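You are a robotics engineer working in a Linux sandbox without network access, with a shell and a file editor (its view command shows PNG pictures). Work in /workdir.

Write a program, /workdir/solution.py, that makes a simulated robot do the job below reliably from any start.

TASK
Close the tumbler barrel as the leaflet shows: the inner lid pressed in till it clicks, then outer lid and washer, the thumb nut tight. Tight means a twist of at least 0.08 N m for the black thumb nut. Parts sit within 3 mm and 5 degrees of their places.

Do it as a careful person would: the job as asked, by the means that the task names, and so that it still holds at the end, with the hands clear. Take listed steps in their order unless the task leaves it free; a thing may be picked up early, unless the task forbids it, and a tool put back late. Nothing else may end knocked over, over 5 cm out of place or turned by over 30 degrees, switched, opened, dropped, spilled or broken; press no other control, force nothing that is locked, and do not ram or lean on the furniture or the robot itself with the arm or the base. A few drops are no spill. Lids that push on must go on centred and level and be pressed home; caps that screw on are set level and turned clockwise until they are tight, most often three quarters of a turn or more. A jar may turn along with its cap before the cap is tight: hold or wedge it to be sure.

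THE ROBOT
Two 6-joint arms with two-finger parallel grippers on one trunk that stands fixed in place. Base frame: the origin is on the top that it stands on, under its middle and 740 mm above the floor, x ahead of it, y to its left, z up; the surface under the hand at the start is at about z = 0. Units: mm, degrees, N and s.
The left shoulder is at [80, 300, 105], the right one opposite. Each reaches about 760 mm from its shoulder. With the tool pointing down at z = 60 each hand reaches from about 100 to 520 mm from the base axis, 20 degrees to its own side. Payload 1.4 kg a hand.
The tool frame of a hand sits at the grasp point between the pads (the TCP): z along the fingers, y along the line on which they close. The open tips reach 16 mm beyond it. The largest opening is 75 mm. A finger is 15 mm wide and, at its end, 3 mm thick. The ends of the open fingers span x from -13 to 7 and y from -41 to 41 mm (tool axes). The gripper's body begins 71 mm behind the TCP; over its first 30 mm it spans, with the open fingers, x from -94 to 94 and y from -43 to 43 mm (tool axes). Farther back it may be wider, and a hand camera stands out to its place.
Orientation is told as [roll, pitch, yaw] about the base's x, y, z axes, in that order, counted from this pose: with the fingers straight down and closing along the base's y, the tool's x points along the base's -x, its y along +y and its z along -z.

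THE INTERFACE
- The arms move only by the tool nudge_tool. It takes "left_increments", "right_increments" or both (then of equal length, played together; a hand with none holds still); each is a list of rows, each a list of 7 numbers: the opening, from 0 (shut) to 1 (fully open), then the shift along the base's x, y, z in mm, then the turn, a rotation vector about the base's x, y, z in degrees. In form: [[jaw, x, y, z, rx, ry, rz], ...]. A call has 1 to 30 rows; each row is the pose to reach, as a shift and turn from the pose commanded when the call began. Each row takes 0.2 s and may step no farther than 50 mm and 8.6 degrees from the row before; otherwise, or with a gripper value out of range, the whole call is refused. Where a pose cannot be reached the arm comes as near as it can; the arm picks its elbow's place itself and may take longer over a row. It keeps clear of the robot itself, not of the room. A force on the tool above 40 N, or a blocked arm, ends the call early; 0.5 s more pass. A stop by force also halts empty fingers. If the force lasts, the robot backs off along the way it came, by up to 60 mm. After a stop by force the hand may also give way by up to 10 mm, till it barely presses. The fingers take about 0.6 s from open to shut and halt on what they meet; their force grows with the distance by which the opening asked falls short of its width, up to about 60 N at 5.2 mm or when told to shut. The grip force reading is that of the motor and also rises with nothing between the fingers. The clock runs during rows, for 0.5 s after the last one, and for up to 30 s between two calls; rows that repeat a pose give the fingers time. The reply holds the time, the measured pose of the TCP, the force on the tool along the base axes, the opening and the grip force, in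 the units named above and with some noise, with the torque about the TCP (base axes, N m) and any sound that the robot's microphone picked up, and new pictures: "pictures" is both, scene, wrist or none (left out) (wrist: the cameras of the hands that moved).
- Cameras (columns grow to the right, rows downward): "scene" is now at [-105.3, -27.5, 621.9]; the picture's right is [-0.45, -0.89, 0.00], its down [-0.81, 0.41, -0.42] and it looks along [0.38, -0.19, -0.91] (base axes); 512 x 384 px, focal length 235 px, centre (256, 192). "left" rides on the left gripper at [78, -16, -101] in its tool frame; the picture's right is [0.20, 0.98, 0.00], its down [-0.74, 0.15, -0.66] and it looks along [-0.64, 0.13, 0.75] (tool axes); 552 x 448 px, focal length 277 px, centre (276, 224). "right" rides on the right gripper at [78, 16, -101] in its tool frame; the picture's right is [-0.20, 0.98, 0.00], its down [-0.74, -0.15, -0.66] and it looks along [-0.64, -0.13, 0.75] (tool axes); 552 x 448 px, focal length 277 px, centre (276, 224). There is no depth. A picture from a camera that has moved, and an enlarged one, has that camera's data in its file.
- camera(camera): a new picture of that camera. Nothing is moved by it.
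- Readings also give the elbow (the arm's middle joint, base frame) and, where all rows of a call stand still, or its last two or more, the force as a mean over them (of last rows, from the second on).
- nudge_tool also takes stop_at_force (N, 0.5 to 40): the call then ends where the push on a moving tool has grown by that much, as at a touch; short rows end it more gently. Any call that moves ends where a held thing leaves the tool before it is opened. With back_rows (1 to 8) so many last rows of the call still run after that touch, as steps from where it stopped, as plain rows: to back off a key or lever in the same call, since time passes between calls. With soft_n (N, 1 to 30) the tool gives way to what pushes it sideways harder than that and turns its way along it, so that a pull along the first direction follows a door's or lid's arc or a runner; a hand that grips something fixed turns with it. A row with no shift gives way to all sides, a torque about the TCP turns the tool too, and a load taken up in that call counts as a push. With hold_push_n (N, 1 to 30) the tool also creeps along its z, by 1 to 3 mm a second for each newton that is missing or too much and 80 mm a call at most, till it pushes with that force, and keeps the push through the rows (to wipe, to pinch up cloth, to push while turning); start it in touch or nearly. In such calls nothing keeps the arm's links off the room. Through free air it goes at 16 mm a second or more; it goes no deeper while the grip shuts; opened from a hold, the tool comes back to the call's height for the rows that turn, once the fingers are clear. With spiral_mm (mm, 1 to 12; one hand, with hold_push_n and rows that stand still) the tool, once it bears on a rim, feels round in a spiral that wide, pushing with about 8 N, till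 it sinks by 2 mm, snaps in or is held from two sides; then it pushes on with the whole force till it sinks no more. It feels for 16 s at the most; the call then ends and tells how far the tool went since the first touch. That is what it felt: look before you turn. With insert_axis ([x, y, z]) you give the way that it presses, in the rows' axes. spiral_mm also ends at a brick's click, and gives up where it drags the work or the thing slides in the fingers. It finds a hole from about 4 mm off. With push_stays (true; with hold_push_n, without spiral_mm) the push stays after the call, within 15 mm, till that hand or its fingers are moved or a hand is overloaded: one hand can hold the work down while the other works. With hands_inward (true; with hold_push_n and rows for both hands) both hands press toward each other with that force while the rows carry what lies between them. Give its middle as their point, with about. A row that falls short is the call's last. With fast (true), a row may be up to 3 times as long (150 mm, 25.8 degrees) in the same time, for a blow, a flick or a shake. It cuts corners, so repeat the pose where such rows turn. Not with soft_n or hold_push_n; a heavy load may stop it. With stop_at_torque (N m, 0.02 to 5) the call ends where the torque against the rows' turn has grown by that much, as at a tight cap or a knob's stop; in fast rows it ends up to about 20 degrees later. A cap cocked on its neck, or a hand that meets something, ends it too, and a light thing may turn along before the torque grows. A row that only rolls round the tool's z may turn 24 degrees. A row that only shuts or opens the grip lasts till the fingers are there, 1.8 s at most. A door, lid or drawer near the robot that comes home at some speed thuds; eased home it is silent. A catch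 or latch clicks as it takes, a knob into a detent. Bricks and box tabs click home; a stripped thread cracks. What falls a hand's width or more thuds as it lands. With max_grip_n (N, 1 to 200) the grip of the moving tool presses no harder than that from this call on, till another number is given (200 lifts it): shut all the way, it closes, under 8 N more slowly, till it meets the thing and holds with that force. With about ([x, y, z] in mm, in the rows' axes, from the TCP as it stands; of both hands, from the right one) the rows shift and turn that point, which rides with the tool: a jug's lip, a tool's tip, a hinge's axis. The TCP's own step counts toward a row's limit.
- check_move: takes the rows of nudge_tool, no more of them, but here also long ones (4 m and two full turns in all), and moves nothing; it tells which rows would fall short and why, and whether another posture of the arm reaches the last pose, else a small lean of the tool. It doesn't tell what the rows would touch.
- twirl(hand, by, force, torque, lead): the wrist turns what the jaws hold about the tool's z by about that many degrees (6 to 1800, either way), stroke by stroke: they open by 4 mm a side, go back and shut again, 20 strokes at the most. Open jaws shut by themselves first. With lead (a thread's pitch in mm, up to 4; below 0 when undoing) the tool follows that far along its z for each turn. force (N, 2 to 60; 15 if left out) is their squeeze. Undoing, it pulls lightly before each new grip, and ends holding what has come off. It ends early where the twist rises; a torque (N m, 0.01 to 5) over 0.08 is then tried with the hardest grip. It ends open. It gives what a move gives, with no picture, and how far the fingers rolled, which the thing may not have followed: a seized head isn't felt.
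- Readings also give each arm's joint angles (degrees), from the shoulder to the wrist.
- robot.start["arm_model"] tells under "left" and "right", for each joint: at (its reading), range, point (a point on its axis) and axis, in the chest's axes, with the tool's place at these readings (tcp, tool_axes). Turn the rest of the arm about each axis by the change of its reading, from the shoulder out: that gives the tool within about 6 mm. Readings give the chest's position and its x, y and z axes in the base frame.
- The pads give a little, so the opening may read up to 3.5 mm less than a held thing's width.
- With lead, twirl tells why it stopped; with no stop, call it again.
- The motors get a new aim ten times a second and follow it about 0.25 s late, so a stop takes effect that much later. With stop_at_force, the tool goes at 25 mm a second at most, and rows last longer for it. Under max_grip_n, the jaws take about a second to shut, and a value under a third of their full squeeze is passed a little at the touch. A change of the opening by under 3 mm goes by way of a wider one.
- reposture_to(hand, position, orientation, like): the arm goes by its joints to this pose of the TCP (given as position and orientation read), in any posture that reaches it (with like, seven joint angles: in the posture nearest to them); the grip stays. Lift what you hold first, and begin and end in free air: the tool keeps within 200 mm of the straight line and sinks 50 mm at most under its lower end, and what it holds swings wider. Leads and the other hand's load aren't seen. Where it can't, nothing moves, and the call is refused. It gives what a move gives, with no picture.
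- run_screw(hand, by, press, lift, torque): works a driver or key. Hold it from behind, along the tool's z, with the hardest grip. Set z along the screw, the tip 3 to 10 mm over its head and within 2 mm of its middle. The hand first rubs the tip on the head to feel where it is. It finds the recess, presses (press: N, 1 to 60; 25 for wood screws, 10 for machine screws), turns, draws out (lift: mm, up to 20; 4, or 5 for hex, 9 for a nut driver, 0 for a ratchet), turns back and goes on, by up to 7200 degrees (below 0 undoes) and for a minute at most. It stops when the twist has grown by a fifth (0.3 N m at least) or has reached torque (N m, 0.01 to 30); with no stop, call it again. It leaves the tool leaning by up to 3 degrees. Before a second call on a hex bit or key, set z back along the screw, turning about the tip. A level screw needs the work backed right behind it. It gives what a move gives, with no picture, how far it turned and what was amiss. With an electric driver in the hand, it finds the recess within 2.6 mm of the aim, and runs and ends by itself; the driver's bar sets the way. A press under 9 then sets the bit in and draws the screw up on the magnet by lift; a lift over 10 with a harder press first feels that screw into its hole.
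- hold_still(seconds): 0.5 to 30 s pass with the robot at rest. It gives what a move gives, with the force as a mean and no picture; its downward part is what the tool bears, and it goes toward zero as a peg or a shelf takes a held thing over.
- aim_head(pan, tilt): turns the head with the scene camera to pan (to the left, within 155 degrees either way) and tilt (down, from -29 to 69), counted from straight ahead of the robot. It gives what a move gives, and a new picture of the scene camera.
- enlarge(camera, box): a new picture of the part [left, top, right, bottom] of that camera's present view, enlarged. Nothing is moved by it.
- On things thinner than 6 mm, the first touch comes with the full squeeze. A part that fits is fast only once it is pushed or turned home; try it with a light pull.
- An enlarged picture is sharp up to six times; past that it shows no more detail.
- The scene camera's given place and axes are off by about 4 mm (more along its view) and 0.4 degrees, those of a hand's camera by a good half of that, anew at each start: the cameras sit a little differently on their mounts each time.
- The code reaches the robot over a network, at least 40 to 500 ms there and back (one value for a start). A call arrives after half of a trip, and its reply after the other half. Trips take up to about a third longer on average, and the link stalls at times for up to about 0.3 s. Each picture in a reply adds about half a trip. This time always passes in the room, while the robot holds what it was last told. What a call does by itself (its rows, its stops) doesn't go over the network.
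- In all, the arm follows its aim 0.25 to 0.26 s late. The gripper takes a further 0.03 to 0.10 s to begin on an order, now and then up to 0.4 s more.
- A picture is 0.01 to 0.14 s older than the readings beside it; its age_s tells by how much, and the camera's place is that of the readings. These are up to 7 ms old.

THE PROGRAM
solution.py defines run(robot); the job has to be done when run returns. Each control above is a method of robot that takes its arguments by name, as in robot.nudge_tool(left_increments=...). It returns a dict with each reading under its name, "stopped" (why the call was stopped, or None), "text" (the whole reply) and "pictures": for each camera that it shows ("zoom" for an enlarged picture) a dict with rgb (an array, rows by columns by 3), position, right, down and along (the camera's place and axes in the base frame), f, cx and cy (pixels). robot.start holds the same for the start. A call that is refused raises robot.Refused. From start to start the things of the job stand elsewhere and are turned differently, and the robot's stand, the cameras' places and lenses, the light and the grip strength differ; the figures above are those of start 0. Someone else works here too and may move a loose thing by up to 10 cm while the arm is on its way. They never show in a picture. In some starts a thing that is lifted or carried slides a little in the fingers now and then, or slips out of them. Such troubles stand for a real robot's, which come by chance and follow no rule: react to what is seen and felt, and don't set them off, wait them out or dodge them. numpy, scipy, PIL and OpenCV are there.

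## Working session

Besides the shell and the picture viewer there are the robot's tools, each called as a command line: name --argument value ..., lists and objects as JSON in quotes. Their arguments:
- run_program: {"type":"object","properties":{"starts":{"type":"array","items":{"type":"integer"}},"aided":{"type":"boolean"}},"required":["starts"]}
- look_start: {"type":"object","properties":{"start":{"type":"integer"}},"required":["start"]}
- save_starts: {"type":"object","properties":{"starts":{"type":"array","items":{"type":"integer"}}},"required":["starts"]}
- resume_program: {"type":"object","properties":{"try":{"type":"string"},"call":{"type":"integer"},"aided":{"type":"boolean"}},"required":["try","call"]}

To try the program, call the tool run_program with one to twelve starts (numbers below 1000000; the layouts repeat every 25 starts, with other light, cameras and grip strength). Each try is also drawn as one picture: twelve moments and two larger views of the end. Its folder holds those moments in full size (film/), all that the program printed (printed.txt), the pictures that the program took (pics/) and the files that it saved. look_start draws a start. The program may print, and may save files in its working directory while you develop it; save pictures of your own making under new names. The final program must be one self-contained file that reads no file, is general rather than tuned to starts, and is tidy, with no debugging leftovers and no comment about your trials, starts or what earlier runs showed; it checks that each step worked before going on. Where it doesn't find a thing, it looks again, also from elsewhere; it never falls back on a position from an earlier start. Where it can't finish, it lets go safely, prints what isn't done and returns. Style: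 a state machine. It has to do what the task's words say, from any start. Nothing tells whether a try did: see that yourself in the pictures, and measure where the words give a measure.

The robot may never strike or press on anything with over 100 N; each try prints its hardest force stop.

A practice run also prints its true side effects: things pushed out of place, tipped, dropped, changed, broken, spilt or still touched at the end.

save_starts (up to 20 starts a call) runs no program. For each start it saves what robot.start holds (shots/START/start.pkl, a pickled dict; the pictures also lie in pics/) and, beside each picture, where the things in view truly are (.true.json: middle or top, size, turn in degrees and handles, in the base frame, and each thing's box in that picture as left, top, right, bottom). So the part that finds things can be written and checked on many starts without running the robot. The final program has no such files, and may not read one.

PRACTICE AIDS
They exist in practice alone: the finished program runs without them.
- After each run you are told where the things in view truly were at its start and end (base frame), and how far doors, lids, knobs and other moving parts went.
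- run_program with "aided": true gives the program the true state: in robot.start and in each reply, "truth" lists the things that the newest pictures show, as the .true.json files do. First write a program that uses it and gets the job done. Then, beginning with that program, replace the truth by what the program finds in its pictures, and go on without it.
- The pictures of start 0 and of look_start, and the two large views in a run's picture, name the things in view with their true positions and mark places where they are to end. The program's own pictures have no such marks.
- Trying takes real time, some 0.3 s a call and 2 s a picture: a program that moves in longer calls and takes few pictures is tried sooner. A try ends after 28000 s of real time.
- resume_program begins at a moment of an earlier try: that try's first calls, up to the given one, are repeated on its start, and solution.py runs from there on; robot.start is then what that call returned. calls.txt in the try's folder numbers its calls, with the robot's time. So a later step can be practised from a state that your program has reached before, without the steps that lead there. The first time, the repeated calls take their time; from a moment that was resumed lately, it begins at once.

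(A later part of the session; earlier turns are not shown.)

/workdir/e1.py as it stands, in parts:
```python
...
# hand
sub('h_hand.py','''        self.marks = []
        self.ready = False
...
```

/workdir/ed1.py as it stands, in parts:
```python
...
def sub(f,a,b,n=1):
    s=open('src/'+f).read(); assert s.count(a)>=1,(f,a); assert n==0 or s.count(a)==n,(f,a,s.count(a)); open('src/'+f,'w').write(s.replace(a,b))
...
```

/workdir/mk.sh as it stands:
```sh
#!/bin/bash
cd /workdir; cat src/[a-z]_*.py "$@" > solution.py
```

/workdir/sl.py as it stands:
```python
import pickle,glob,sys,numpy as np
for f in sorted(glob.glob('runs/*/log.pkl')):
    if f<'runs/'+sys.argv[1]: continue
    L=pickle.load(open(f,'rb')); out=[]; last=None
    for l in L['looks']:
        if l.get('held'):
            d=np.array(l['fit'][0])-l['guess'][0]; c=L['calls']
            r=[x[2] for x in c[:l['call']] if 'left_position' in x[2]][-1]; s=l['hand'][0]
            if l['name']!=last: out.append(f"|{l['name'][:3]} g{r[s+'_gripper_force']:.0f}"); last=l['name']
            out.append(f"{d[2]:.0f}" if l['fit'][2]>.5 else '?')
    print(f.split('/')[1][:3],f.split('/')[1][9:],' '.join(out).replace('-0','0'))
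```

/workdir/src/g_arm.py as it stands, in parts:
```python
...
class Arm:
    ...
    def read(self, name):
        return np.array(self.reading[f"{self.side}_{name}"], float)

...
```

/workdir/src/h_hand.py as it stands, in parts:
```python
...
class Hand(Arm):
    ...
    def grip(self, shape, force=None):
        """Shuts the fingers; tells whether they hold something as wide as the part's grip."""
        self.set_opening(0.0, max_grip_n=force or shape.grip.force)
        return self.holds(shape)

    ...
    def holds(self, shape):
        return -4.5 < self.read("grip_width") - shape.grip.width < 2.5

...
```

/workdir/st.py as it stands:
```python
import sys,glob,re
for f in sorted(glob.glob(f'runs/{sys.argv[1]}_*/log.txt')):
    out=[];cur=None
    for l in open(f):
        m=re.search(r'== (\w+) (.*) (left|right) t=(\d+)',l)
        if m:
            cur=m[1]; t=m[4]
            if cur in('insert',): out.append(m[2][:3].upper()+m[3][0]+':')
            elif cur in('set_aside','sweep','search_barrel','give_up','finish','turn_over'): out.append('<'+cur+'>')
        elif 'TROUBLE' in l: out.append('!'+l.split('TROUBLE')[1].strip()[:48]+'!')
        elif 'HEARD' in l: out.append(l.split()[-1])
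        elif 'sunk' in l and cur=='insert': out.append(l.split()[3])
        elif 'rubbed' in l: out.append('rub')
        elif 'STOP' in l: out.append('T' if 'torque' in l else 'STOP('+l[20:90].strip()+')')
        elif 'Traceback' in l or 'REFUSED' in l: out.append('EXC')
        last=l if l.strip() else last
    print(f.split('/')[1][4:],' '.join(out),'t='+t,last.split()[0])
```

View /workdir/v/a.png

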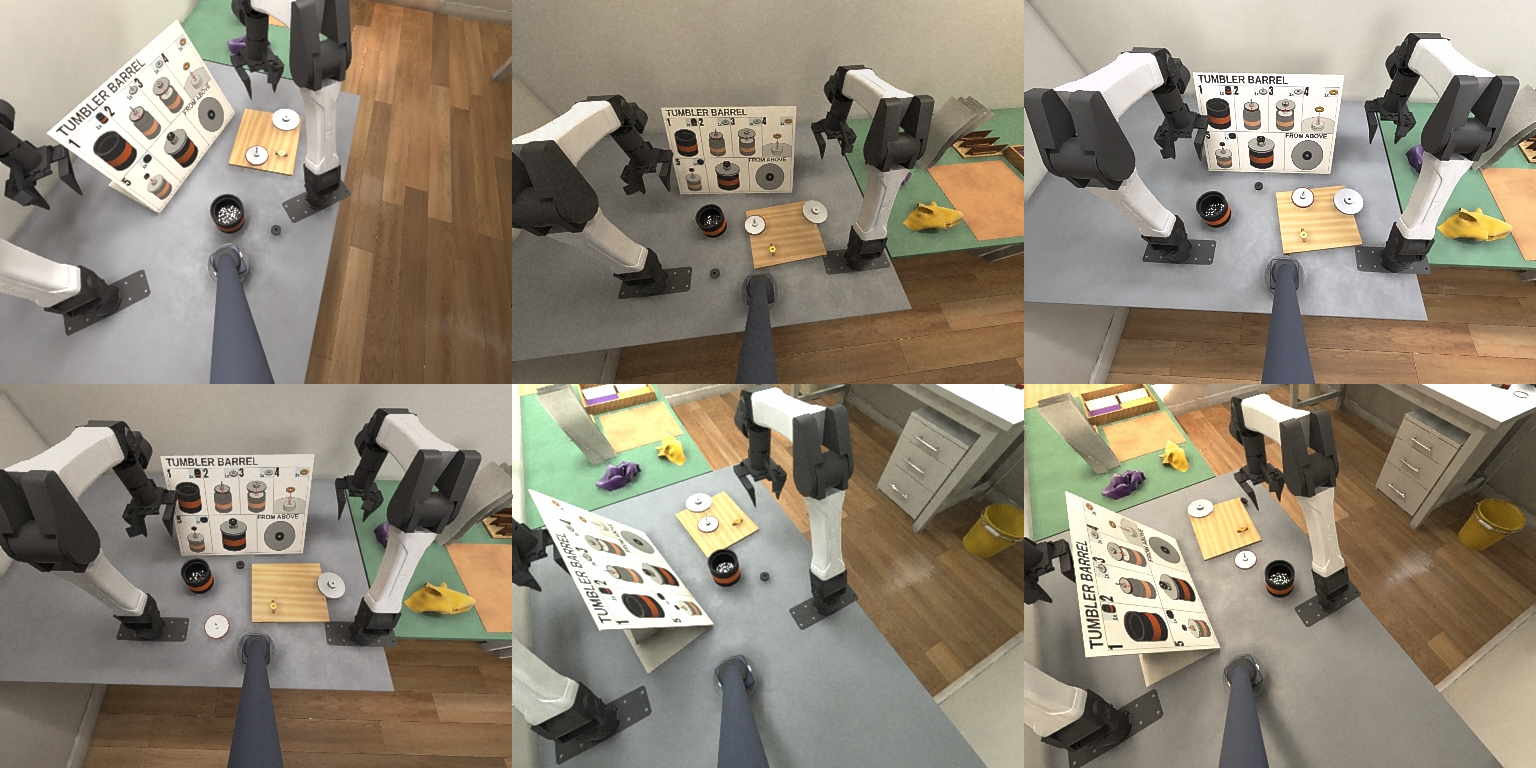

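```bash
cd /workdir && cat ed1.py && python3 - <<'E'
from ed1 import *
sub('h_hand.py','''        return -4.5 < self.read("grip_width") - shape.grip.width < 2.5''','''        return max(shape.grip.width - 4.5, 0.3) < self.read("grip_width") < shape.grip.width + 2.5''')
E
./mk.sh devtools.py; python3 -c "import solution"
```

```text
import re
def sub(f,a,b,n=1):
    s=open('src/'+f).read(); assert s.count(a)>=1,(f,a); assert n==0 or s.count(a)==n,(f,a,s.count(a)); open('src/'+f,'w').write(s.replace(a,b))
def between(f,a,b,new):
    s=open('src/'+f).read(); i=s.index(a); j=s.index(b,i) if b else len(s); open('src/'+f,'w').write(s[:i]+new+s[j:])
```

run_program --starts '[76,79,66,67,69,70,46,72,73,43,49,63]' --aided true

```text
start 76: the program ran to its end; ended at 651 s after 398 calls; force stops 0; side effects: none; picture: runs/018_start76/film.png
truly, at the start (base frame, mm): tumbler barrel middle [220.0, 138.0, 40.0], turned -124.0 degrees; outer lid middle [232.0, -212.0, 17.0], turned -116.0 degrees; inner lid middle [205.0, 1.0, 31.0], turned 79.0 degrees; black thumb nut middle [63.0, 130.0, 7.0], turned -62.0 degrees; purple display cloth middle [386.0, -551.0, 16.0], its own corners [[361.0, -538.0, 1.0], [365.0, -649.0, 1.0], [334.0, -608.0, 3.0], [462.0, -519.0, 1.0]], 31% lying open; tumbler barrel leaflet middle [440.0, 52.0, 133.0], turned -95.0 degrees; lid board middle [173.0, -93.0, 9.0], turned -85.0 degrees; yellow dusting cloth middle [163.0, -612.0, 21.0], its own corners [[224.0, -591.0, 1.0], [181.0, -683.0, 1.0], [125.0, -636.0, 1.0], [163.0, -506.0, 1.0]], 22% lying open
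truly, at the end (base frame, mm): tumbler barrel middle [219.0, 137.0, 40.0], turned -123.0 degrees; outer lid middle [219.0, 137.0, 84.0], turned -37.0 degrees; inner lid middle [219.0, 137.0, 90.0], turned 92.0 degrees; black thumb nut middle [219.0, 137.0, 102.0], turned -51.0 degrees; purple display cloth middle [386.0, -551.0, 16.0], its own corners [[361.0, -538.0, 1.0], [365.0, -649.0, 1.0], [334.0, -608.0, 3.0], [462.0, -519.0, 1.0]], 31% lying open; tumbler barrel leaflet middle [440.0, 52.0, 133.0], turned -95.0 degrees; lid board middle [173.0, -93.0, 9.0], turned -85.0 degrees; yellow dusting cloth middle [163.0, -612.0, 21.0], its own corners [[224.0, -591.0, 1.0], [181.0, -683.0, 1.0], [125.0, -636.0, 1.0], [163.0, -506.0, 1.0]], 22% lying open
The barrel is closed.

start 79: the program ran to its end; ended at 773 s after 555 calls; force stops 0; side effects: none; picture: runs/018_start79/film.png
truly, at the start (base frame, mm): tumbler barrel middle [175.0, 212.0, 40.0], turned 153.0 degrees; outer lid middle [234.0, -195.0, 19.0], turned -74.0 degrees; brass washer middle [117.0, -52.0, 18.0], turned 99.0 degrees; inner lid middle [242.0, -51.0, 31.0], turned -43.0 degrees; black thumb nut middle [281.0, 93.0, 7.0], turned -145.0 degrees; purple display cloth middle [386.0, -501.0, 16.0], its own corners [[361.0, -488.0, 1.0], [365.0, -599.0, 1.0], [334.0, -558.0, 3.0], [462.0, -469.0, 1.0]], 31% lying open; tumbler barrel leaflet middle [436.0, 63.0, 133.0], turned -89.0 degrees; lid board middle [179.0, -93.0, 9.0], turned -81.0 degrees; yellow dusting cloth middle [163.0, -562.0, 21.0], its own corners [[224.0, -541.0, 1.0], [181.0, -633.0, 1.0], [125.0, -586.0, 1.0], [163.0, -456.0, 1.0]], 22% lying open
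truly, at the end (base frame, mm): tumbler barrel middle [176.0, 209.0, 40.0], turned 153.0 degrees; outer lid middle [175.0, 210.0, 84.0], turned -14.0 degrees; inner lid middle [176.0, 209.0, 90.0], turned -71.0 degrees; black thumb nut middle [176.0, 209.0, 102.0], turned -116.0 degrees; purple display cloth middle [386.0, -501.0, 16.0], its own corners [[361.0, -488.0, 1.0], [365.0, -599.0, 1.0], [334.0, -558.0, 3.0], [462.0, -469.0, 1.0]], 31% lying open; yellow dusting cloth middle [163.0, -562.0, 21.0], its own corners [[224.0, -541.0, 1.0], [181.0, -633.0, 1.0], [125.0, -586.0, 1.0], [163.0, -456.0, 1.0]], 22% lying open; tumbler barrel leaflet middle [436.0, 63.0, 133.0], turned -89.0 degrees; lid board middle [179.0, -93.0, 9.0], turned -81.0 degrees
Trouble: the inner lid is not where it was
The barrel is closed.

start 66: the program ran to its end; ended at 692 s after 383 calls; force stops 0; side effects: none; picture: runs/018_start66/film.png
truly, at the start (base frame, mm): tumbler barrel middle [214.0, 184.0, 40.0], turned 67.0 degrees; outer lid middle [209.0, -234.0, 15.0], turned 97.0 degrees; inner lid middle [71.0, 116.0, 22.0], turned 41.0 degrees; black thumb nut middle [278.0, 59.0, 7.0], turned 1.0 degrees; purple display cloth middle [386.0, -501.0, 16.0], its own corners [[361.0, -488.0, 1.0], [365.0, -599.0, 1.0], [334.0, -558.0, 3.0], [462.0, -469.0, 1.0]], 31% lying open; tumbler barrel leaflet middle [419.0, 59.0, 133.0], turned -87.0 degrees; lid board middle [188.0, -97.0, 9.0], turned -88.0 degrees; yellow dusting cloth middle [163.0, -562.0, 21.0], its own corners [[224.0, -541.0, 1.0], [181.0, -633.0, 1.0], [125.0, -586.0, 1.0], [163.0, -456.0, 1.0]], 22% lying open
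truly, at the end (base frame, mm): tumbler barrel middle [214.0, 182.0, 40.0], turned 67.0 degrees; outer lid middle [214.0, 183.0, 84.0], turned -179.0 degrees; inner lid middle [214.0, 182.0, 90.0], turned 71.0 degrees; black thumb nut middle [214.0, 182.0, 102.0], turned 86.0 degrees; purple display cloth middle [386.0, -501.0, 16.0], its own corners [[361.0, -488.0, 1.0], [365.0, -599.0, 1.0], [334.0, -558.0, 3.0], [462.0, -469.0, 1.0]], 31% lying open; yellow dusting cloth middle [163.0, -562.0, 21.0], its own corners [[224.0, -541.0, 1.0], [181.0, -633.0, 1.0], [125.0, -586.0, 1.0], [163.0, -456.0, 1.0]], 22% lying open; tumbler barrel leaflet middle [419.0, 59.0, 133.0], turned -87.0 degrees; lid board middle [188.0, -97.0, 9.0], turned -88.0 degrees
The barrel is closed.

start 67: the program ran to its end; ended at 560 s after 347 calls; force stops 0; side effects: none; picture: runs/018_start67/film.png
truly, at the start (base frame, mm): tumbler barrel middle [179.0, 223.0, 40.0], turned -180.0 degrees; outer lid middle [153.0, -125.0, 19.0], turned -134.0 degrees; brass washer middle [109.0, -20.0, 18.0], turned 90.0 degrees; inner lid middle [271.0, 17.0, 30.0], turned 178.0 degrees; black thumb nut middle [289.0, -56.0, 7.0], turned -152.0 degrees; purple display cloth middle [386.0, -501.0, 16.0], its own corners [[361.0, -488.0, 1.0], [365.0, -599.0, 1.0], [334.0, -558.0, 3.0], [462.0, -469.0, 1.0]], 31% lying open; tumbler barrel leaflet middle [443.0, 93.0, 133.0], turned -83.0 degrees; lid board middle [164.0, -70.0, 9.0], turned -90.0 degrees; yellow dusting cloth middle [163.0, -562.0, 21.0], its own corners [[224.0, -541.0, 1.0], [181.0, -633.0, 1.0], [125.0, -586.0, 1.0], [163.0, -456.0, 1.0]], 22% lying open
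truly, at the end (base frame, mm): tumbler barrel middle [178.0, 222.0, 40.0], turned 180.0 degrees; outer lid middle [178.0, 222.0, 84.0], turned -82.0 degrees; inner lid middle [178.0, 222.0, 90.0], turned -147.0 degrees; black thumb nut middle [178.0, 222.0, 102.0], turned -125.0 degrees; purple display cloth middle [386.0, -501.0, 16.0], its own corners [[361.0, -488.0, 1.0], [365.0, -599.0, 1.0], [334.0, -558.0, 3.0], [462.0, -469.0, 1.0]], 31% lying open; yellow dusting cloth middle [163.0, -562.0, 21.0], its own corners [[224.0, -541.0, 1.0], [181.0, -633.0, 1.0], [125.0, -586.0, 1.0], [163.0, -456.0, 1.0]], 22% lying open; tumbler barrel leaflet middle [443.0, 93.0, 133.0], turned -83.0 degrees; lid board middle [164.0, -70.0, 9.0], turned -90.0 degrees
The barrel is closed.

start 69: the program ran to its end; ended at 657 s after 392 calls; force stops 0; side effects: none; picture: runs/018_start69/film.png
truly, at the start (base frame, mm): tumbler barrel middle [280.0, -95.0, 40.0], turned -170.0 degrees; outer lid middle [599.0, -127.0, 19.0], turned 94.0 degrees; brass washer middle [448.0, -210.0, 18.0], turned -172.0 degrees; inner lid middle [487.0, -119.0, 31.0], turned 22.0 degrees; black thumb nut middle [217.0, -192.0, 7.0], turned -110.0 degrees; tumbler barrel leaflet middle [339.0, 135.0, 133.0], turned 12.0 degrees; lid board middle [490.0, -149.0, 9.0], turned 8.0 degrees
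truly, at the end (base frame, mm): tumbler barrel middle [279.0, -97.0, 40.0], turned -173.0 degrees; outer lid middle [279.0, -97.0, 84.0], turned 127.0 degrees; brass washer middle [279.0, -97.0, 94.0], turned 55.0 degrees; inner lid middle [279.0, -97.0, 90.0], turned 30.0 degrees; black thumb nut middle [279.0, -97.0, 102.0], turned 86.0 degrees; tumbler barrel leaflet middle [339.0, 135.0, 133.0], turned 12.0 degrees; lid board middle [490.0, -149.0, 9.0], turned 8.0 degrees
The barrel is closed.

start 70: the program ran to its end; ended at 431 s after 399 calls; force stops 0; side effects: none; picture: runs/018_start70/film.png
truly, at the start (base frame, mm): tumbler barrel middle [194.0, 238.0, 40.0], turned 19.0 degrees; outer lid middle [185.0, -139.0, 19.0], turned 169.0 degrees; brass washer middle [122.0, -33.0, 18.0], turned 95.0 degrees; inner lid middle [216.0, 29.0, 31.0], turned 39.0 degrees; black thumb nut middle [71.0, 89.0, 7.0], turned -74.0 degrees; purple display cloth middle [386.0, -501.0, 16.0], its own corners [[361.0, -488.0, 1.0], [365.0, -599.0, 1.0], [334.0, -558.0, 3.0], [462.0, -469.0, 1.0]], 31% lying open; tumbler barrel leaflet middle [444.0, 85.0, 133.0], turned -91.0 degrees; lid board middle [181.0, -79.0, 9.0], turned -85.0 degrees; yellow dusting cloth middle [163.0, -562.0, 21.0], its own corners [[224.0, -541.0, 1.0], [181.0, -633.0, 1.0], [125.0, -586.0, 1.0], [163.0, -456.0, 1.0]], 22% lying open
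truly, at the end (base frame, mm): tumbler barrel middle [194.0, 238.0, 40.0], turned 19.0 degrees; outer lid middle [193.0, 238.0, 84.0], turned -32.0 degrees; brass washer middle [194.0, 238.0, 94.0], turned 51.0 degrees; black thumb nut middle [74.0, 88.0, 7.0], turned -68.0 degrees; purple display cloth middle [386.0, -501.0, 16.0], its own corners [[361.0, -488.0, 1.0], [365.0, -599.0, 1.0], [334.0, -558.0, 3.0], [462.0, -469.0, 1.0]], 31% lying open; tumbler barrel leaflet middle [444.0, 85.0, 133.0], turned -91.0 degrees; yellow dusting cloth middle [163.0, -562.0, 21.0], its own corners [[224.0, -541.0, 1.0], [181.0, -633.0, 1.0], [125.0, -586.0, 1.0], [163.0, -456.0, 1.0]], 22% lying open; lid board middle [181.0, -79.0, 9.0], turned -85.0 degrees
Trouble: the left arm was held up
Trouble: the left arm was held up
Trouble: the left arm was held up
Trouble: the thumb nut hangs by the very fingertips
Trouble: the fingers do not get down beside the thumb nut
Trouble: the left arm was held up
Trouble: the thumb nut hangs by the very fingertips
Trouble: the thumb nut hangs by the very fingertips
Trouble: the thumb nut hangs by the very fingertips
Trouble: the thumb nut hangs by the very fingertips
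Not done: the thumb nut tightened

start 46: the program ran to its end; ended at 602 s after 408 calls; force stops 0; side effects: none; picture: runs/018_start46/film.png
truly, at the start (base frame, mm): tumbler barrel middle [245.0, -227.0, 40.0], turned -165.0 degrees; outer lid middle [568.0, -103.0, 19.0], turned -14.0 degrees; brass washer middle [414.0, -198.0, 18.0], turned 175.0 degrees; inner lid middle [358.0, -128.0, 31.0], turned -9.0 degrees; black thumb nut middle [480.0, -289.0, 7.0], turned -130.0 degrees; lid board middle [469.0, -147.0, 9.0], turned -5.0 degrees; tumbler barrel leaflet middle [319.0, 96.0, 133.0], turned 2.0 degrees
truly, at the end (base frame, mm): tumbler barrel middle [248.0, -227.0, 40.0], turned -162.0 degrees; outer lid middle [248.0, -227.0, 84.0], turned -21.0 degrees; inner lid middle [248.0, -227.0, 90.0], turned -27.0 degrees; black thumb nut middle [248.0, -227.0, 102.0], turned -112.0 degrees; tumbler barrel leaflet middle [319.0, 96.0, 133.0], turned 2.0 degrees; lid board middle [469.0, -147.0, 9.0], turned -5.0 degrees
Trouble: the right arm was stopped: stopped in row 4 (right hand): the held thing left the tool; the commanded pose is now the measured one
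The barrel is closed.

start 72: the program ran to its end; ended at 1138 s after 773 calls; force stops 0; side effects: none; picture: runs/018_start72/film.png
truly, at the start (base frame, mm): tumbler barrel middle [179.0, -205.0, 40.0], turned -130.0 degrees; outer lid middle [601.0, -117.0, 19.0], turned -157.0 degrees; brass washer middle [428.0, -204.0, 18.0], turned 173.0 degrees; inner lid middle [316.0, -158.0, 22.0], turned -80.0 degrees; black thumb nut middle [555.0, -272.0, 11.0], turned -139.0 degrees; lid board middle [484.0, -155.0, 9.0], turned -7.0 degrees; tumbler barrel leaflet middle [313.0, 115.0, 133.0], turned -2.0 degrees
truly, at the end (base frame, mm): tumbler barrel middle [179.0, -205.0, 40.0], turned -130.0 degrees; outer lid middle [609.0, -118.0, 18.0], turned -162.0 degrees; brass washer middle [428.0, -204.0, 18.0], turned 173.0 degrees; inner lid middle [179.0, -205.0, 90.0], turned -83.0 degrees; black thumb nut middle [555.0, -272.0, 11.0], turned -139.0 degrees; tumbler barrel leaflet middle [313.0, 115.0, 133.0], turned -2.0 degrees; lid board middle [484.0, -155.0, 9.0], turned -7.0 degrees
Trouble: the outer lid hangs by the very fingertips
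Trouble: the outer lid cannot be brought to the barrel
Trouble: the outer lid cannot be brought to the barrel
Trouble: the outer lid is not where it was
Trouble: the outer lid is not where it was
Trouble: the outer lid is not where it was
Trouble: the outer lid is not where it was
Trouble: the outer lid is nowhere to be seen
Trouble: the outer lid is nowhere to be seen
Trouble: the outer lid is not where it was
Not done: the outer lid put on, the washer put on, the thumb nut tightened

start 73: the program ran to its end; ended at 624 s after 385 calls; force stops 0; side effects: none; picture: runs/018_start73/film.png
truly, at the start (base frame, mm): tumbler barrel middle [198.0, 161.0, 40.0], turned -134.0 degrees; outer lid middle [201.0, -186.0, 19.0], turned -177.0 degrees; brass washer middle [108.0, -38.0, 18.0], turned 91.0 degrees; inner lid middle [204.0, 14.0, 31.0], turned 107.0 degrees; black thumb nut middle [124.0, 37.0, 9.0], turned 130.0 degrees; tumbler barrel leaflet middle [402.0, 94.0, 133.0], turned -94.0 degrees; purple display cloth middle [386.0, -501.0, 16.0], its own corners [[361.0, -488.0, 1.0], [365.0, -599.0, 1.0], [334.0, -558.0, 3.0], [462.0, -469.0, 1.0]], 31% lying open; lid board middle [165.0, -87.0, 9.0], turned -89.0 degrees; yellow dusting cloth middle [163.0, -562.0, 21.0], its own corners [[224.0, -541.0, 1.0], [181.0, -633.0, 1.0], [125.0, -586.0, 1.0], [163.0, -456.0, 1.0]], 22% lying open
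truly, at the end (base frame, mm): tumbler barrel middle [202.0, 169.0, 40.0], turned 102.0 degrees; outer lid middle [202.0, 170.0, 84.0], turned 130.0 degrees; inner lid middle [202.0, 169.0, 90.0], turned -36.0 degrees; black thumb nut middle [202.0, 169.0, 102.0], turned -5.0 degrees; purple display cloth middle [386.0, -501.0, 16.0], its own corners [[361.0, -488.0, 1.0], [365.0, -599.0, 1.0], [334.0, -558.0, 3.0], [462.0, -469.0, 1.0]], 31% lying open; tumbler barrel leaflet middle [402.0, 94.0, 133.0], turned -94.0 degrees; yellow dusting cloth middle [163.0, -562.0, 21.0], its own corners [[224.0, -541.0, 1.0], [181.0, -633.0, 1.0], [125.0, -586.0, 1.0], [163.0, -456.0, 1.0]], 22% lying open; lid board middle [165.0, -87.0, 9.0], turned -89.0 degrees
The barrel is closed.

start 43: the program ran to its end; ended at 606 s after 384 calls; force stops 0; side effects: none; picture: runs/018_start43/film.png
truly, at the start (base frame, mm): tumbler barrel middle [196.0, -90.0, 40.0], turned -173.0 degrees; outer lid middle [436.0, -370.0, 15.0], turned 178.0 degrees; inner lid middle [265.0, -232.0, 31.0], turned 93.0 degrees; black thumb nut middle [24.0, -127.0, 7.0], turned 163.0 degrees; lid board middle [299.0, -311.0, 9.0], turned -52.0 degrees; tumbler barrel leaflet middle [382.0, 19.0, 133.0], turned -47.0 degrees; purple display cloth middle [769.0, -435.0, 16.0], its own corners [[742.0, -444.0, 1.0], [823.0, -519.0, 1.0], [773.0, -512.0, 3.0], [800.0, -359.0, 1.0]], 31% lying open; yellow dusting cloth middle [654.0, -635.0, 21.0], its own corners [[682.0, -577.0, 1.0], [717.0, -674.0, 1.0], [644.0, -680.0, 1.0], [579.0, -561.0, 1.0]], 22% lying open
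truly, at the end (base frame, mm): tumbler barrel middle [195.0, -91.0, 40.0], turned -175.0 degrees; outer lid middle [194.0, -92.0, 84.0], turned -119.0 degrees; inner lid middle [195.0, -91.0, 90.0], turned 120.0 degrees; black thumb nut middle [195.0, -91.0, 102.0], turned 117.0 degrees; lid board middle [299.0, -311.0, 9.0], turned -52.0 degrees; tumbler barrel leaflet middle [382.0, 19.0, 133.0], turned -47.0 degrees
The barrel is closed.

start 49: the program ran to its end; ended at 642 s after 314 calls; force stops 0; side effects: none; picture: runs/018_start49/film.png
truly, at the start (base frame, mm): tumbler barrel middle [117.0, -67.0, 40.0], turned 80.0 degrees; outer lid middle [413.0, -388.0, 19.0], turned -59.0 degrees; brass washer middle [251.0, -292.0, 18.0], turned 118.0 degrees; inner lid middle [244.0, -226.0, 31.0], turned -147.0 degrees; black thumb nut middle [276.0, -396.0, 16.0], turned 42.0 degrees; lid board middle [323.0, -310.0, 9.0], turned -62.0 degrees; tumbler barrel leaflet middle [396.0, 3.0, 133.0], turned -43.0 degrees; purple display cloth middle [769.0, -435.0, 16.0], its own corners [[742.0, -444.0, 1.0], [823.0, -519.0, 1.0], [773.0, -512.0, 3.0], [800.0, -359.0, 1.0]], 31% lying open; yellow dusting cloth middle [654.0, -635.0, 21.0], its own corners [[682.0, -577.0, 1.0], [717.0, -674.0, 1.0], [644.0, -680.0, 1.0], [579.0, -561.0, 1.0]], 22% lying open
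truly, at the end (base frame, mm): tumbler barrel middle [115.0, -70.0, 40.0], turned 79.0 degrees; outer lid middle [115.0, -69.0, 84.0], turned 33.0 degrees; inner lid middle [115.0, -70.0, 90.0], turned -117.0 degrees; black thumb nut middle [115.0, -70.0, 102.0], turned 134.0 degrees; lid board middle [323.0, -310.0, 9.0], turned -62.0 degrees; tumbler barrel leaflet middle [396.0, 3.0, 133.0], turned -43.0 degrees
The barrel is closed.

start 63: the program ran to its end; ended at 611 s after 375 calls; force stops 0; side effects: none; picture: runs/018_start63/film.png
truly, at the start (base frame, mm): tumbler barrel middle [9.0, -151.0, 40.0], turned 121.0 degrees; outer lid middle [337.0, -244.0, 19.0], turned -123.0 degrees; brass washer middle [192.0, -243.0, 18.0], turned 147.0 degrees; inner lid middle [231.0, -132.0, 31.0], turned 94.0 degrees; black thumb nut middle [63.0, 54.0, 7.0], turned 65.0 degrees; lid board middle [264.0, -224.0, 9.0], turned -33.0 degrees; tumbler barrel leaflet middle [338.0, 63.0, 133.0], turned -50.0 degrees; purple display cloth middle [698.0, -364.0, 16.0], its own corners [[671.0, -373.0, 1.0], [752.0, -449.0, 1.0], [702.0, -441.0, 3.0], [729.0, -288.0, 1.0]], 31% lying open; yellow dusting cloth middle [584.0, -564.0, 21.0], its own corners [[612.0, -506.0, 1.0], [646.0, -603.0, 1.0], [573.0, -609.0, 1.0], [508.0, -490.0, 1.0]], 22% lying open
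truly, at the end (base frame, mm): tumbler barrel middle [9.0, -148.0, 40.0], turned 117.0 degrees; outer lid middle [9.0, -148.0, 84.0], turned -26.0 degrees; inner lid middle [9.0, -148.0, 90.0], turned 145.0 degrees; black thumb nut middle [9.0, -148.0, 102.0], turned 159.0 degrees; lid board middle [264.0, -224.0, 9.0], turned -33.0 degrees; tumbler barrel leaflet middle [338.0, 63.0, 133.0], turned -50.0 degrees
Trouble: the right arm fell short
Trouble: the washer does not sit where it belongs
The barrel is closed.
```

```bash
cd /workdir && python3 st.py 018 && python3 sl.py 018 2>&1 | head -30
```

```text
start43 INNr: 9.4 11.0 10.7 0.3 snap OUTr: 0.3 WASr: 3.2 NUTr: 4.7 T T <finish> t=600 [382]
start46 INNr: 0.5 snap STOP(row 4 (right hand): the held thing left the tool; the commanded pose) !the right arm was stopped: stopped in row 4 (rig! <search_barrel> OUTr: -1.7 WASr: 2.6 NUTr: 5.6 T T T <finish> t=597 [406]
start49 INNr: 1.1 snap OUTr: 6.8 WASr: -0.4 NUTr: 4.7 T T <finish> t=634 [312]
start63 !the right arm fell short! <set_aside> INNr: 0.3 snap OUTr: 8.1 WASr: 2.9 !the washer does not sit where it belongs! <search_barrel> NUTr: 5.1 T T T <finish> t=604 [373]
start66 INNl: -1.1 snap <set_aside> OUTl: 3.5 WASl: 2.6 NUTl: 3.8 T T <finish> t=684 [381]
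start67 INNl: -0.1 snap OUTl: 4.6 WASl: 2.4 NUTl: 5.4 T T <finish> t=553 [345]
start69 INNr: -0.3 snap <set_aside> OUTr: 5.5 WASr: 4.4 NUTr: 5.1 T T <finish> t=650 [390]
start70 INNl: 8.2 10.0 -0.6 snap OUTl: -2.5 WASl: 3.3 !the left arm was held up! !the left arm was held up! !the left arm was held up! !the thumb nut hangs by the very fingertips! <set_aside> !the fingers do not get down beside the thumb nut! !the left arm was held up! !the thumb nut hangs by the very fingertips! <set_aside> !the thumb nut hangs by the very fingertips! <set_aside> !the thumb nut hangs by the very fingertips! <set_aside> !the thumb nut hangs by the very fingertips! <give_up> <finish> t=426 [397]
start72 INNr: -0.1 snap !the outer lid hangs by the very fingertips! <set_aside> !the outer lid cannot be brought to the barrel! !the outer lid cannot be brought to the barrel! <sweep> !the outer lid is not where it was! <sweep> !the outer lid is not where it was! <sweep> !the outer lid is not where it was! <sweep> !the outer lid is not where it was! <sweep> !the outer lid is nowhere to be seen! <sweep> !the outer lid is nowhere to be seen! <sweep> !the outer lid is not where it was! <give_up> <finish> t=1131 [771]
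start73 INNl: -0.6 snap OUTr: 23.2 rub -0.1 WASl: 4.9 NUTl: 4.4 T T T <finish> t=617 [383]
start76 INNl: -2.2 snap OUTr: 23.4 rub -0.1 WASl: 4.7 NUTl: 4.4 T T <finish> t=644 [396]
start79 !the inner lid is not where it was! INNl: 9.1 9.6 8.0 -1.1 snap <set_aside> OUTl: -2.0 WASl: 17.5 rub 17.5 17.9 rub 17.6 6.7 NUTl: 4.5 T T <finish> t=767 [553]
018 43 |INN g36 0 0 0 0 0 0 0 |OUT g38 0 0 0 0 |WAS g24 0 0 0 0 |NUT g37 -1 0 0 -1
018 46 |INN g36 0 0 0 0 |OUT g33 0 5 0 0 |WAS g22 1 1 0 1 |NUT g35 0 0 0 -2
018 49 |INN g36 0 0 0 0 |OUT g35 0 0 0 0 |WAS g23 3 0 0 1 |NUT g36 -1 0 0 0
018 63 |INN g32 0 0 0 0 0 0 0 |OUT g32 0 0 0 0 |WAS g21 0 0 0 6 |NUT g32 0 0 0 -1
018 66 |INN g33 1 0 0 0 |OUT g35 1 0 1 0 0 0 |WAS g21 2 0 0 6 |NUT g32 1 0 0 0
018 67 |INN g36 1 0 0 0 |OUT g32 1 0 0 0 |WAS g27 0 0 0 0 |NUT g33 2 0 0 -1
018 69 |INN g33 0 0 0 0 |OUT g35 2 0 1 0 0 0 |WAS g21 1 0 0 -1 |NUT g32 1 0 0 -1
018 70 |INN g35 1 0 0 0 0 0 |OUT g34 1 0 0 0 |WAS g22 1 0 0 6 |NUT g34 1 0 1 0 0 0 1 0 0 0
018 72 |INN g34 0 0 0 0 |OUT g34 2 0
018 73 |INN g38 1 0 0 0 |OUT g35 0 0 0 0 |WAS g26 -2 0 0 0 |NUT g36 -1 0 0 -1
018 76 |INN g33 1 0 0 0 |OUT g32 0 0 0 0 |WAS g27 -3 0 0 6 |NUT g32 0 0 0 -1
018 79 |INN g36 1 0 0 0 0 0 0 |OUT g35 0 0 0 0 0 0 |WAS g26 -2 0 0 0 0 0 |NUT g36 1 0 0 -1
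```

```bash
cd /workdir && awk '/== choose NUT/{f=1} f' runs/018_start70/log.txt | cut -c1-190 | head -75
```

```text
[180] == choose NUT left t=213
[180] tilt 0 aside None err [-0.22  1.13 -0.04  2.99  0.73 -1.46 -1.18 -2.39 11.   -3.37]
[180] == pick NUT left t=213
[183]  look 36 NUT foot [-4.24  1.01 64.14] off [-3.94  0.51  2.  ] tilt 4.8 sup 0.79 seen 1.00 at [67.54 94.13 -1.14]
[185]  look 37 NUT foot [-1.24 -1.09 33.35] off [-0.81 -0.39  0.61] tilt 0.7 sup 0.82 seen 1.00 at [67.12 94.53 -0.81]
[188] TROUBLE the left arm was held up
[188] == recover NUT left t=223
[189] == choose NUT left t=225
[189] tilt 0 aside None err [-0.28  1.12  0.06  2.93  0.7  -1.47 -1.18 -2.21 11.16 -3.35]
[189] == pick NUT left t=225
[192]  look 38 NUT foot [-1.09 -1.23 60.32] off [-0.9   0.68  0.41] tilt 0.8 sup 0.84 seen 1.00 at [67.77 94.79 -0.39]
[194]  look 39 NUT foot [ 0.41  0.05 36.98] off [-0.56 -0.56  1.48] tilt 1.0 sup 0.82 seen 1.00 at [67.4  94.53 -1.05]
[203] TROUBLE the left arm was held up
[203] == recover NUT left t=237
[204] == choose NUT left t=239
[204] tilt 0 aside None err [-0.28  1.12  0.12  2.88  0.69 -1.48 -1.25 -2.23 11.15 -3.36]
[204] == pick NUT left t=239
[207]  look 40 NUT foot [ 3.42 -1.54 58.99] off [ 0.58  0.24 -0.2 ] tilt 1.1 sup 0.83 seen 1.00 at [67.04 95.56 -0.25]
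[209]  look 41 NUT foot [-3.12  0.9  37.29] off [-1.6  -0.34  2.03] tilt 1.4 sup 0.82 seen 1.00 at [67.18 94.26 -1.47]
[212] TROUBLE the left arm was held up
[212] == recover NUT left t=246
[213] == choose NUT left t=248
[213] tilt 0 aside None err [-0.28  1.11  0.29  2.71  0.71 -1.46 -1.24 -2.35 11.09 -3.36]
[213] == pick NUT left t=248
[216]  look 42 NUT foot [-0.52  0.08 56.42] off [ 0.09  0.61 -0.64] tilt 1.0 sup 0.82 seen 1.00 at [67.63 95.09 -0.15]
[219]  look 43 NUT foot [-1.53 -0.29 34.93] off [-0.95  0.02  1.62] tilt 0.8 sup 0.80 seen 1.00 at [67.97 95.05 -1.08]
[231] lowered, left 4.0 tcp [67.6  96.31 23.35] roll 27 F [-0.6 -0.5  1.2] M [0.02 0.02 0.  ] w 47.1
[235]  look 44 NUT foot [-4.25 -0.22 28.79] off [-3.37  0.39  0.53] tilt 1.7 sup 0.86 seen 0.79 at [70.02 92.75 33.55]
[235] TROUBLE the thumb nut hangs by the very fingertips
[235] == recover NUT left t=268
[235] == set_aside NUT left t=268
[237]  look 45 NUT foot [-4.24 -0.26 28.75] off [ 0.02 -0.04 -0.04] tilt 0.2 sup 0.85 seen 0.79 at [68.13 93.84 32.22]
[246] lowered, left 7.6 tcp [65.47 97.94 28.31] roll 28 F [ 1.2 -1.2  7.3] M [ 0.12 -0.05 -0.04] w 25.7
[250] == choose NUT left t=283
[250] tilt 0 aside None err [-0.28  1.11  0.3   2.71  0.72 -1.45 -1.22 -2.44 11.04 -3.35]
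[250] == pick NUT left t=283
[253]  look 46 NUT foot [-1.17  1.14 63.97] off [-1.02  0.68  0.63] tilt 0.4 sup 0.85 seen 1.00 at [68.67 94.42 -0.63]
[255]  look 47 NUT foot [-1.54 -0.84 33.86] off [-0.25  0.07  0.38] tilt 0.6 sup 0.84 seen 1.00 at [68.79 94.72 -0.43]
[267] lowered, left 5.7 tcp [68.89 96.3  25.44] roll 26 F [0.2 0.7 0.3] M [ 0.06 -0.03  0.01] w 47.7
[267] TROUBLE the fingers do not get down beside the thumb nut
[267] == recover NUT left t=299
[269] == choose NUT left t=301
[269] tilt 0 aside None err [-0.28  1.11  0.24  2.75  0.73 -1.45 -1.21 -2.43 11.13 -3.4 ]
[269] == pick NUT left t=301
[272]  look 48 NUT foot [-0.47 -1.8  64.13] off [-0.15 -0.95  0.85] tilt 0.9 sup 0.85 seen 1.00 at [67.88 94.4  -0.62]
[274]  look 49 NUT foot [ 0.    1.92 37.2 ] off [-0.53 -0.11  1.43] tilt 0.7 sup 0.82 seen 1.00 at [68.19 94.09 -1.11]
[277] TROUBLE the left arm was held up
[277] == recover NUT left t=308
[278] == choose NUT left t=310
[278] tilt 0 aside None err [-0.29  1.11  0.27  2.73  0.76 -1.44 -1.21 -2.5  11.09 -3.36]
[278] == pick NUT left t=310
[281]  look 50 NUT foot [-2.81  2.38 61.36] off [-0.86  0.56  0.21] tilt 0.3 sup 0.84 seen 1.00 at [69.07 94.38 -0.73]
[283]  look 51 NUT foot [ 0.34 -0.48 36.63] off [0.12 0.13 0.69] tilt 0.5 sup 0.84 seen 1.00 at [69.   94.67 -0.68]
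[291] lowered, left 3.2 tcp [69.35 94.64 22.72] roll 27 F [0.2 0.4 0.4] M [-0.01  0.04 -0.02] w 47.7
[295]  look 52 NUT foot [ 1.   -0.01 28.81] off [1.   0.88 1.43] tilt 1.0 sup 0.88 seen 0.82 at [69.49 96.62 33.88]
[295] TROUBLE the thumb nut hangs by the very fingertips
[295] == recover NUT left t=326
[295] == set_aside NUT left t=326
[297]  look 53 NUT foot [ 1.06 -0.01 28.73] off [ 0.06 -0.   -0.08] tilt 0.1 sup 0.87 seen 0.82 at [68.18 95.29 31.89]
[306] lowered, left 7.2 tcp [68.84 94.3  27.95] roll 22 F [0.8 0.4 7.2] M [ 0.09 -0.01  0.01] w 25.7
[310] == choose NUT left t=341
[310] tilt 0 aside None err [-0.29  1.11  0.21  2.79  0.77 -1.43 -1.18 -2.48 11.13 -3.36]
[310] == pick NUT left t=341
[313]  look 54 NUT foot [-0.14  2.05 64.28] off [-0.89  0.72  0.41] tilt 0.7 sup 0.83 seen 1.00 at [69.52 94.34 -0.4 ]
[315]  look 55 NUT foot [-2.02 -1.92 34.77] off [-0.86  0.01  1.59] tilt 0.5 sup 0.82 seen 1.00 at [69.88 94.23 -1.25]
[326] lowered, left 3.9 tcp [69.64 95.08 23.13] roll 27 F [ 0.  -0.1 -0.1] M [0.03 0.02 0.02] w 47.7
[331]  look 56 NUT foot [-0.56 -0.08 27.88] off [0.96 0.93 0.18] tilt 0.6 sup 0.88 seen 0.81 at [70.35 94.27 36.78]
[331] TROUBLE the thumb nut hangs by the very fingertips
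[331] == recover NUT left t=361
[331] == set_aside NUT left t=361
[333]  look 57 NUT foot [-0.65 -0.06 27.98] off [-0.09  0.01  0.11] tilt 0.1 sup 0.88 seen 0.81 at [69.11 94.55 32.48]
[342] lowered, left 7.1 tcp [68.91 94.79 26.75] roll 27 F [-0.2 -1.8  6.8] M [ 0.19  0.03 -0.02] w 26.0
[346] == choose NUT left t=376
[346] tilt 0 aside None err [-0.29  1.11  0.29  2.72  0.79 -1.42 -1.18 -2.58 11.08 -3.36]
[346] == pick NUT left t=376
```

```bash
cd /workdir && awk '/== choose OUTER/{f=1} f' runs/018_start72/log.txt | cut -c1-190 | head -50; tail -32 runs/018_start73/log.txt | cut -c1-200
```

```text
[62] == choose OUTER right t=92
[62] tilt 28 aside None err [ 0.25 -0.03  0.11  3.12 -1.46 -1.17 -2.   -3.39  0.02 -0.39]
[62] == pick OUTER right t=92
[65]  look 17 OUTER foot [33.38 -4.5  62.92] off [10.54 -2.61  4.93] tilt 2.3 sup 0.91 seen 1.00 at [ 597.27 -119.65    8.99]
[65] MISFIT +104 marks 7
[67]  look 18 OUTER foot [14.52  0.26 35.89] off [-0.42  0.47  0.22] tilt 0.2 sup 0.93 seen 0.97 at [ 597.42 -119.05    9.26]
[73] lowered, left 3.8 tcp [ 594.29 -121.55   37.48] roll 1 F [ 2.6  0.8 -0.4] M [0. 0. 0.] w 47.7
[77]  look 19 OUTER foot [14.42  0.03 30.9 ] off [ 2.68 -2.87  1.52] tilt 3.1 sup 0.78 seen 0.93 at [ 597.31 -121.56   43.9 ]
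[77] TROUBLE the outer lid hangs by the very fingertips
[77] == recover OUTER right t=109
[77] == set_aside OUTER right t=109
[79]  look 20 OUTER foot [14.43  0.03 30.89] off [ 0.01 -0.   -0.01] tilt 0.0 sup 0.88 seen 0.93 at [ 596.65 -121.42   31.03]
[83] lowered, left 17.9 tcp [ 594.76 -119.58   53.13] roll 1 F [1.2 0.4 0.4] M [-0.03  0.03  0.01] w 25.4
[87] == choose OUTER right t=119
[87] tilt 28 aside None err [ 0.27 -0.05  0.35  2.93 -1.4  -1.37 -1.83 -3.49  0.09 -0.36]
[87] == pick OUTER right t=119
[90]  look 21 OUTER foot [28.77 -3.32 73.7 ] off [ 3.1  -2.9  12.74] tilt 11.3 sup 0.80 seen 1.00 at [ 603.57 -119.4     8.26]
[90] == choose OUTER right t=121
[90] TROUBLE the outer lid cannot be brought to the barrel
[90] == recover OUTER right t=121
[90] == survey OUTER right t=121
[98]  look 22 OUTER foot [ 619.63 -118.92   -3.44] off [16.59 -1.9  -5.57] tilt 11.4 sup 0.66 seen 1.00 at [ 619.63 -118.92   -3.44]
[99]  look 23 UPTURNED foot [ 602.36 -118.57    2.25] off [ 1.9  -0.01 -0.73] tilt 7.3 sup 0.27 seen 1.00 at [ 602.36 -118.57    2.25]
[100]  look 24 UPTURNED foot [ 121.96 -244.51   15.6 ] off [-14.22  -1.28   9.99] tilt 37.1 sup 0.14 seen 0.87 at [ 121.96 -244.51   15.6 ]
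[101]  look 25 UPTURNED foot [132.05 248.48   7.6 ] off [-7.03 -8.49  3.11] tilt 14.2 sup 0.10 seen 0.69 at [132.05 248.48   7.6 ]
[101] {'thumb nut': [552.0, -264.0, 8.0], 'washer': [427.0, -201.0, 17.0], 'barrel': [176.0, -202.0, 1.0], 'outer lid': [607.0, -117.0, 8.0]} [ 482.  -153.5  173. ]
[101] == choose OUTER right t=130
[101] TROUBLE the outer lid cannot be brought to the barrel
[101] == recover OUTER right t=130
[101] == survey OUTER right t=130
[107]  look 26 OUTER foot [ 134.66 -207.18    5.81] off [-0.62 -1.54  1.74] tilt 3.0 sup 0.24 seen 1.00 at [ 134.66 -207.18    5.81]
[108]  look 27 OUTER foot [110.71 328.75   5.83] off [ -1.82 -10.44   2.54] tilt 13.7 sup 0.59 seen 0.25 at [110.71 328.75   5.83]
[109]  look 28 OUTER foot [ 202.46 -215.74    7.08] off [-18.58  10.07  14.4 ] tilt 43.8 sup 0.50 seen 1.00 at [ 202.46 -215.74    7.08]
[110]  look 29 UPTURNED foot [ 589.22 -114.63    7.01] off [-15.06   3.66   5.13] tilt 2.2 sup 0.27 seen 1.00 at [ 589.22 -114.63    7.01]
[111]  look 30 UPTURNED foot [ 128.51 -249.85    0.55] off [-5.85 -7.02 -4.37] tilt 36.3 sup 0.14 seen 0.90 at [ 128.51 -249.85    0.55]
[112]  look 31 UPTURNED foot [144.93 263.57  10.98] off [5.64 6.36 6.76] tilt 40.5 sup 0.10 seen 0.51 at [144.93 263.57  10.98]
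[118]  look 32 OUTER foot [ 241.14 -235.19  -43.89] off [ 21.77 -10.52 -48.57] tilt 4.6 sup 0.48 seen 1.00 at [ 241.14 -235.19  -43.89]
[119]  look 33 OUTER foot [ 136.55 -209.71    1.61] off [-5.26 -0.56 -1.51] tilt 13.4 sup 0.25 seen 1.00 at [ 136.55 -209.71    1.61]
[120]  look 34 OUTER foot [ 108.38 -316.53    7.  ] off [-2.61 15.32  3.3 ] tilt 29.8 sup 0.60 seen 0.22 at [ 108.38 -316.53    7.  ]
[121]  look 35 UPTURNED foot [ 618.48 -120.28  -12.69] off [ 32.71  -3.66 -21.54] tilt 7.3 sup 0.45 seen 1.00 at [ 618.48 -120.28  -12.69]
[122]  look 36 UPTURNED foot [ 129.31 -248.32    1.85] off [-8.32 -6.1  -3.32] tilt 38.0 sup 0.14 seen 0.87 at [ 129.31 -248.32    1.85]
[123]  look 37 UPTURNED foot [ 212.55 -223.35    2.69] off [-1.68 -1.68 -2.12] tilt 8.2 sup 0.39 seen 1.00 at [ 212.55 -223.35    2.69]
[129]  look 38 OUTER foot [ 107.34 -324.2     6.41] off [-3.12 10.47  2.88] tilt 13.8 sup 0.53 seen 0.24 at [ 107.34 -324.2     6.41]
[130]  look 39 OUTER foot [109.73 322.26   6.69] off [ -1.89 -16.78   2.87] tilt 26.4 sup 0.66 seen 0.22 at [109.73 322.26   6.69]
[131]  look 40 OUTER foot [ 202.94 -216.9     4.19] off [ 37.17 -17.    -1.51] tilt 23.3 sup 0.45 seen 1.00 at [ 202.94 -216.9     4.19]
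[132]  look 41 UPTURNED foot [ 596.34 -112.58    6.89] off [-1.31  2.4   2.66] tilt 5.9 sup 0.25 seen 1.00 at [ 596.34 -112.58    6.89]
[133]  look 42 UPTURNED foot [ 103.93 -246.47    0.58] off [-32.41   3.16  -3.31] tilt 16.8 sup 0.12 seen 0.69 at [ 103.93 -246.47    0.58]
[134]  look 43 UPTURNED foot [ 293.49 -184.35   12.79] off [-12.58 -44.13   8.59] tilt 37.9 sup 0.08 seen 1.00 at [ 293.49 -184.35   12.79]
[134] {'thumb nut': [552.0, -264.0, 8.0], 'washer': [427.0, -201.0, 17.0], 'barrel': [176.0, -202.0, 1.0]} [ 482.  -153.5  173. ]
[134] == sweep OUTER right t=130
[328] wheel 46>-134 at -132 tcp [185.37 161.24 114.67] roll -75 F [ 1.  -1.5  8.1] M [-0.06  0.16  0.15] w 26.4
[328] ([197.0, 162.0, 102.0], 156.0, 0, [95.0, 109.0]) ([197.0, 162.0, 40.0], -135.0) 117.0 -106.0
[331] wheel -132>45 at 44 tcp [187.23 160.98 114.98] roll 77 F [ 1.4 -0.1  1.3] M [-0.01 -0.06 -0.04] w 39.3
[332]  look 58 NUT foot [ 0.05  1.91 21.69] off [-0.19  0.24  1.56] tilt 0.1 sup 0.71 seen 1.00 at [186.   162.13  93.28]
[339] wheel 45>-135 at -134 tcp [185.86 168.1  111.14] roll -77 F [ 1.2 -1.   5.7] M [-0.12 -0.01  0.17] w 26.4
[339] ([199.0, 171.0, 102.0], 15.0, 0, [95.0, 109.0]) ([199.0, 171.0, 40.0], 103.0) -16.0 131.0
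[342] wheel -134>43 at 43 tcp [187.29 163.16 113.81] roll 75 F [ 1.  -0.6  0.6] M [ 0.03 -0.06 -0.01] w 39.3
[343]  look 59 NUT foot [-2.53  4.79 23.95] off [-4.16  4.68  4.28] tilt 0.1 sup 0.32 seen 0.95 at [186.   168.51  89.89]
[350] STOP stopped in row 2 (left hand): the torque grew by the amount asked; the commanded pose is now the measured one
[350] wheel 43>-137 at 41 tcp [182.1  164.53 112.4 ] roll 73 F [ 2.7 -0.5  1. ] M [-0.11  0.03  0.  ] w 27.1
[350] ([199.0, 170.0, 102.0], 18.0, 0, [95.0, 109.0]) ([199.0, 170.0, 40.0], 106.0) -14.0 134.0
[352] wheel 41>41 at 41 tcp [185.95 162.66 114.62] roll 74 F [0.8 0.4 1. ] M [0.   0.06 0.03] w 38.9
[353]  look 60 NUT foot [-4.23  3.62 21.16] off [-4.48  3.92  0.67] tilt 0.1 sup 0.37 seen 1.00 at [186.92 168.12  93.46]
[361] wheel 41>-9 at -8 tcp [179.59 171.02 111.75] roll 30 F [-1.3  3.4  3.5] M [-0.05 -0.09  0.19] w 26.4
[361] ([202.0, 171.0, 102.0], -1.0, 0, [95.0, 109.0]) ([202.0, 171.0, 40.0], 99.0) -33.0 127.0
[364] wheel -8>43 at 43 tcp [189.02 161.45 114.18] roll 76 F [ 0.4 -0.7 -0.4] M [ 0.   -0.05 -0.03] w 39.3
[365]  look 61 NUT foot [-3.56  5.54 22.99] off [-5.37  2.79  2.99] tilt 0.1 sup 0.34 seen 0.92 at [188.17 167.93  91.17]
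[369] STOP stopped in row 3 (left hand): the torque grew by the amount asked; the commanded pose is now the measured one
[369] wheel 43>-137 at 33 tcp [181.64 163.02 112.59] roll 66 F [ 1.3 -3.   4.3] M [ 0.18  0.04 -0.06] w 26.1
[369] ([202.0, 169.0, 102.0], 1.0, 0, [95.0, 109.0]) ([202.0, 169.0, 40.0], 103.0) -30.0 131.0
[371] wheel 33>33 at 33 tcp [184.71 163.99 112.29] roll 66 F [0.2 0.  0. ] M [ 0.01  0.05 -0.01] w 38.9
[372]  look 62 NUT foot [-4.27  0.68 21.71] off [-4.08  3.08  3.58] tilt 0.2 sup 0.33 seen 1.00 at [187.81 167.07  90.59]
[376] STOP stopped in row 2 (left hand): the torque grew by the amount asked; the commanded pose is now the measured one
[376] wheel 33>-17 at 33 tcp [183.76 164.05 113.72] roll 66 F [1.4 0.5 0.7] M [-0.1  -0.01  0.01] w 26.4
[376] ([202.0, 169.0, 102.0], 1.0, 0, [95.0, 109.0]) ([202.0, 169.0, 40.0], 103.0) -30.0 131.0
[378] wheel 33>25 at 27 tcp [183.76 165.34 112.92] roll 60 F [-1.7  0.2  9.8] M [ 0.24 -0.15  0.26] w 26.1
[380] == let_go NUT left t=616
[381] == inspect NUT left t=617
[382]  look 63 CLOSED foot [ -7.88  -0.86 142.09] off [-7.31  5.65  1.34] tilt 0.6 sup 0.79 seen 0.94 at [190.67 169.34  -1.63]
[383]  look 64 NUT foot [-7.85  0.39 47.33] off [0.2  0.23 1.04] tilt 1.8 sup 0.69 seen 1.00 at [190.75 169.76  93.14]
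[383] SITS thumb nut True [-0.24 -0.4  -0.22] tilt 1.8 sup 0.69
[383] == finish [] left t=617
```

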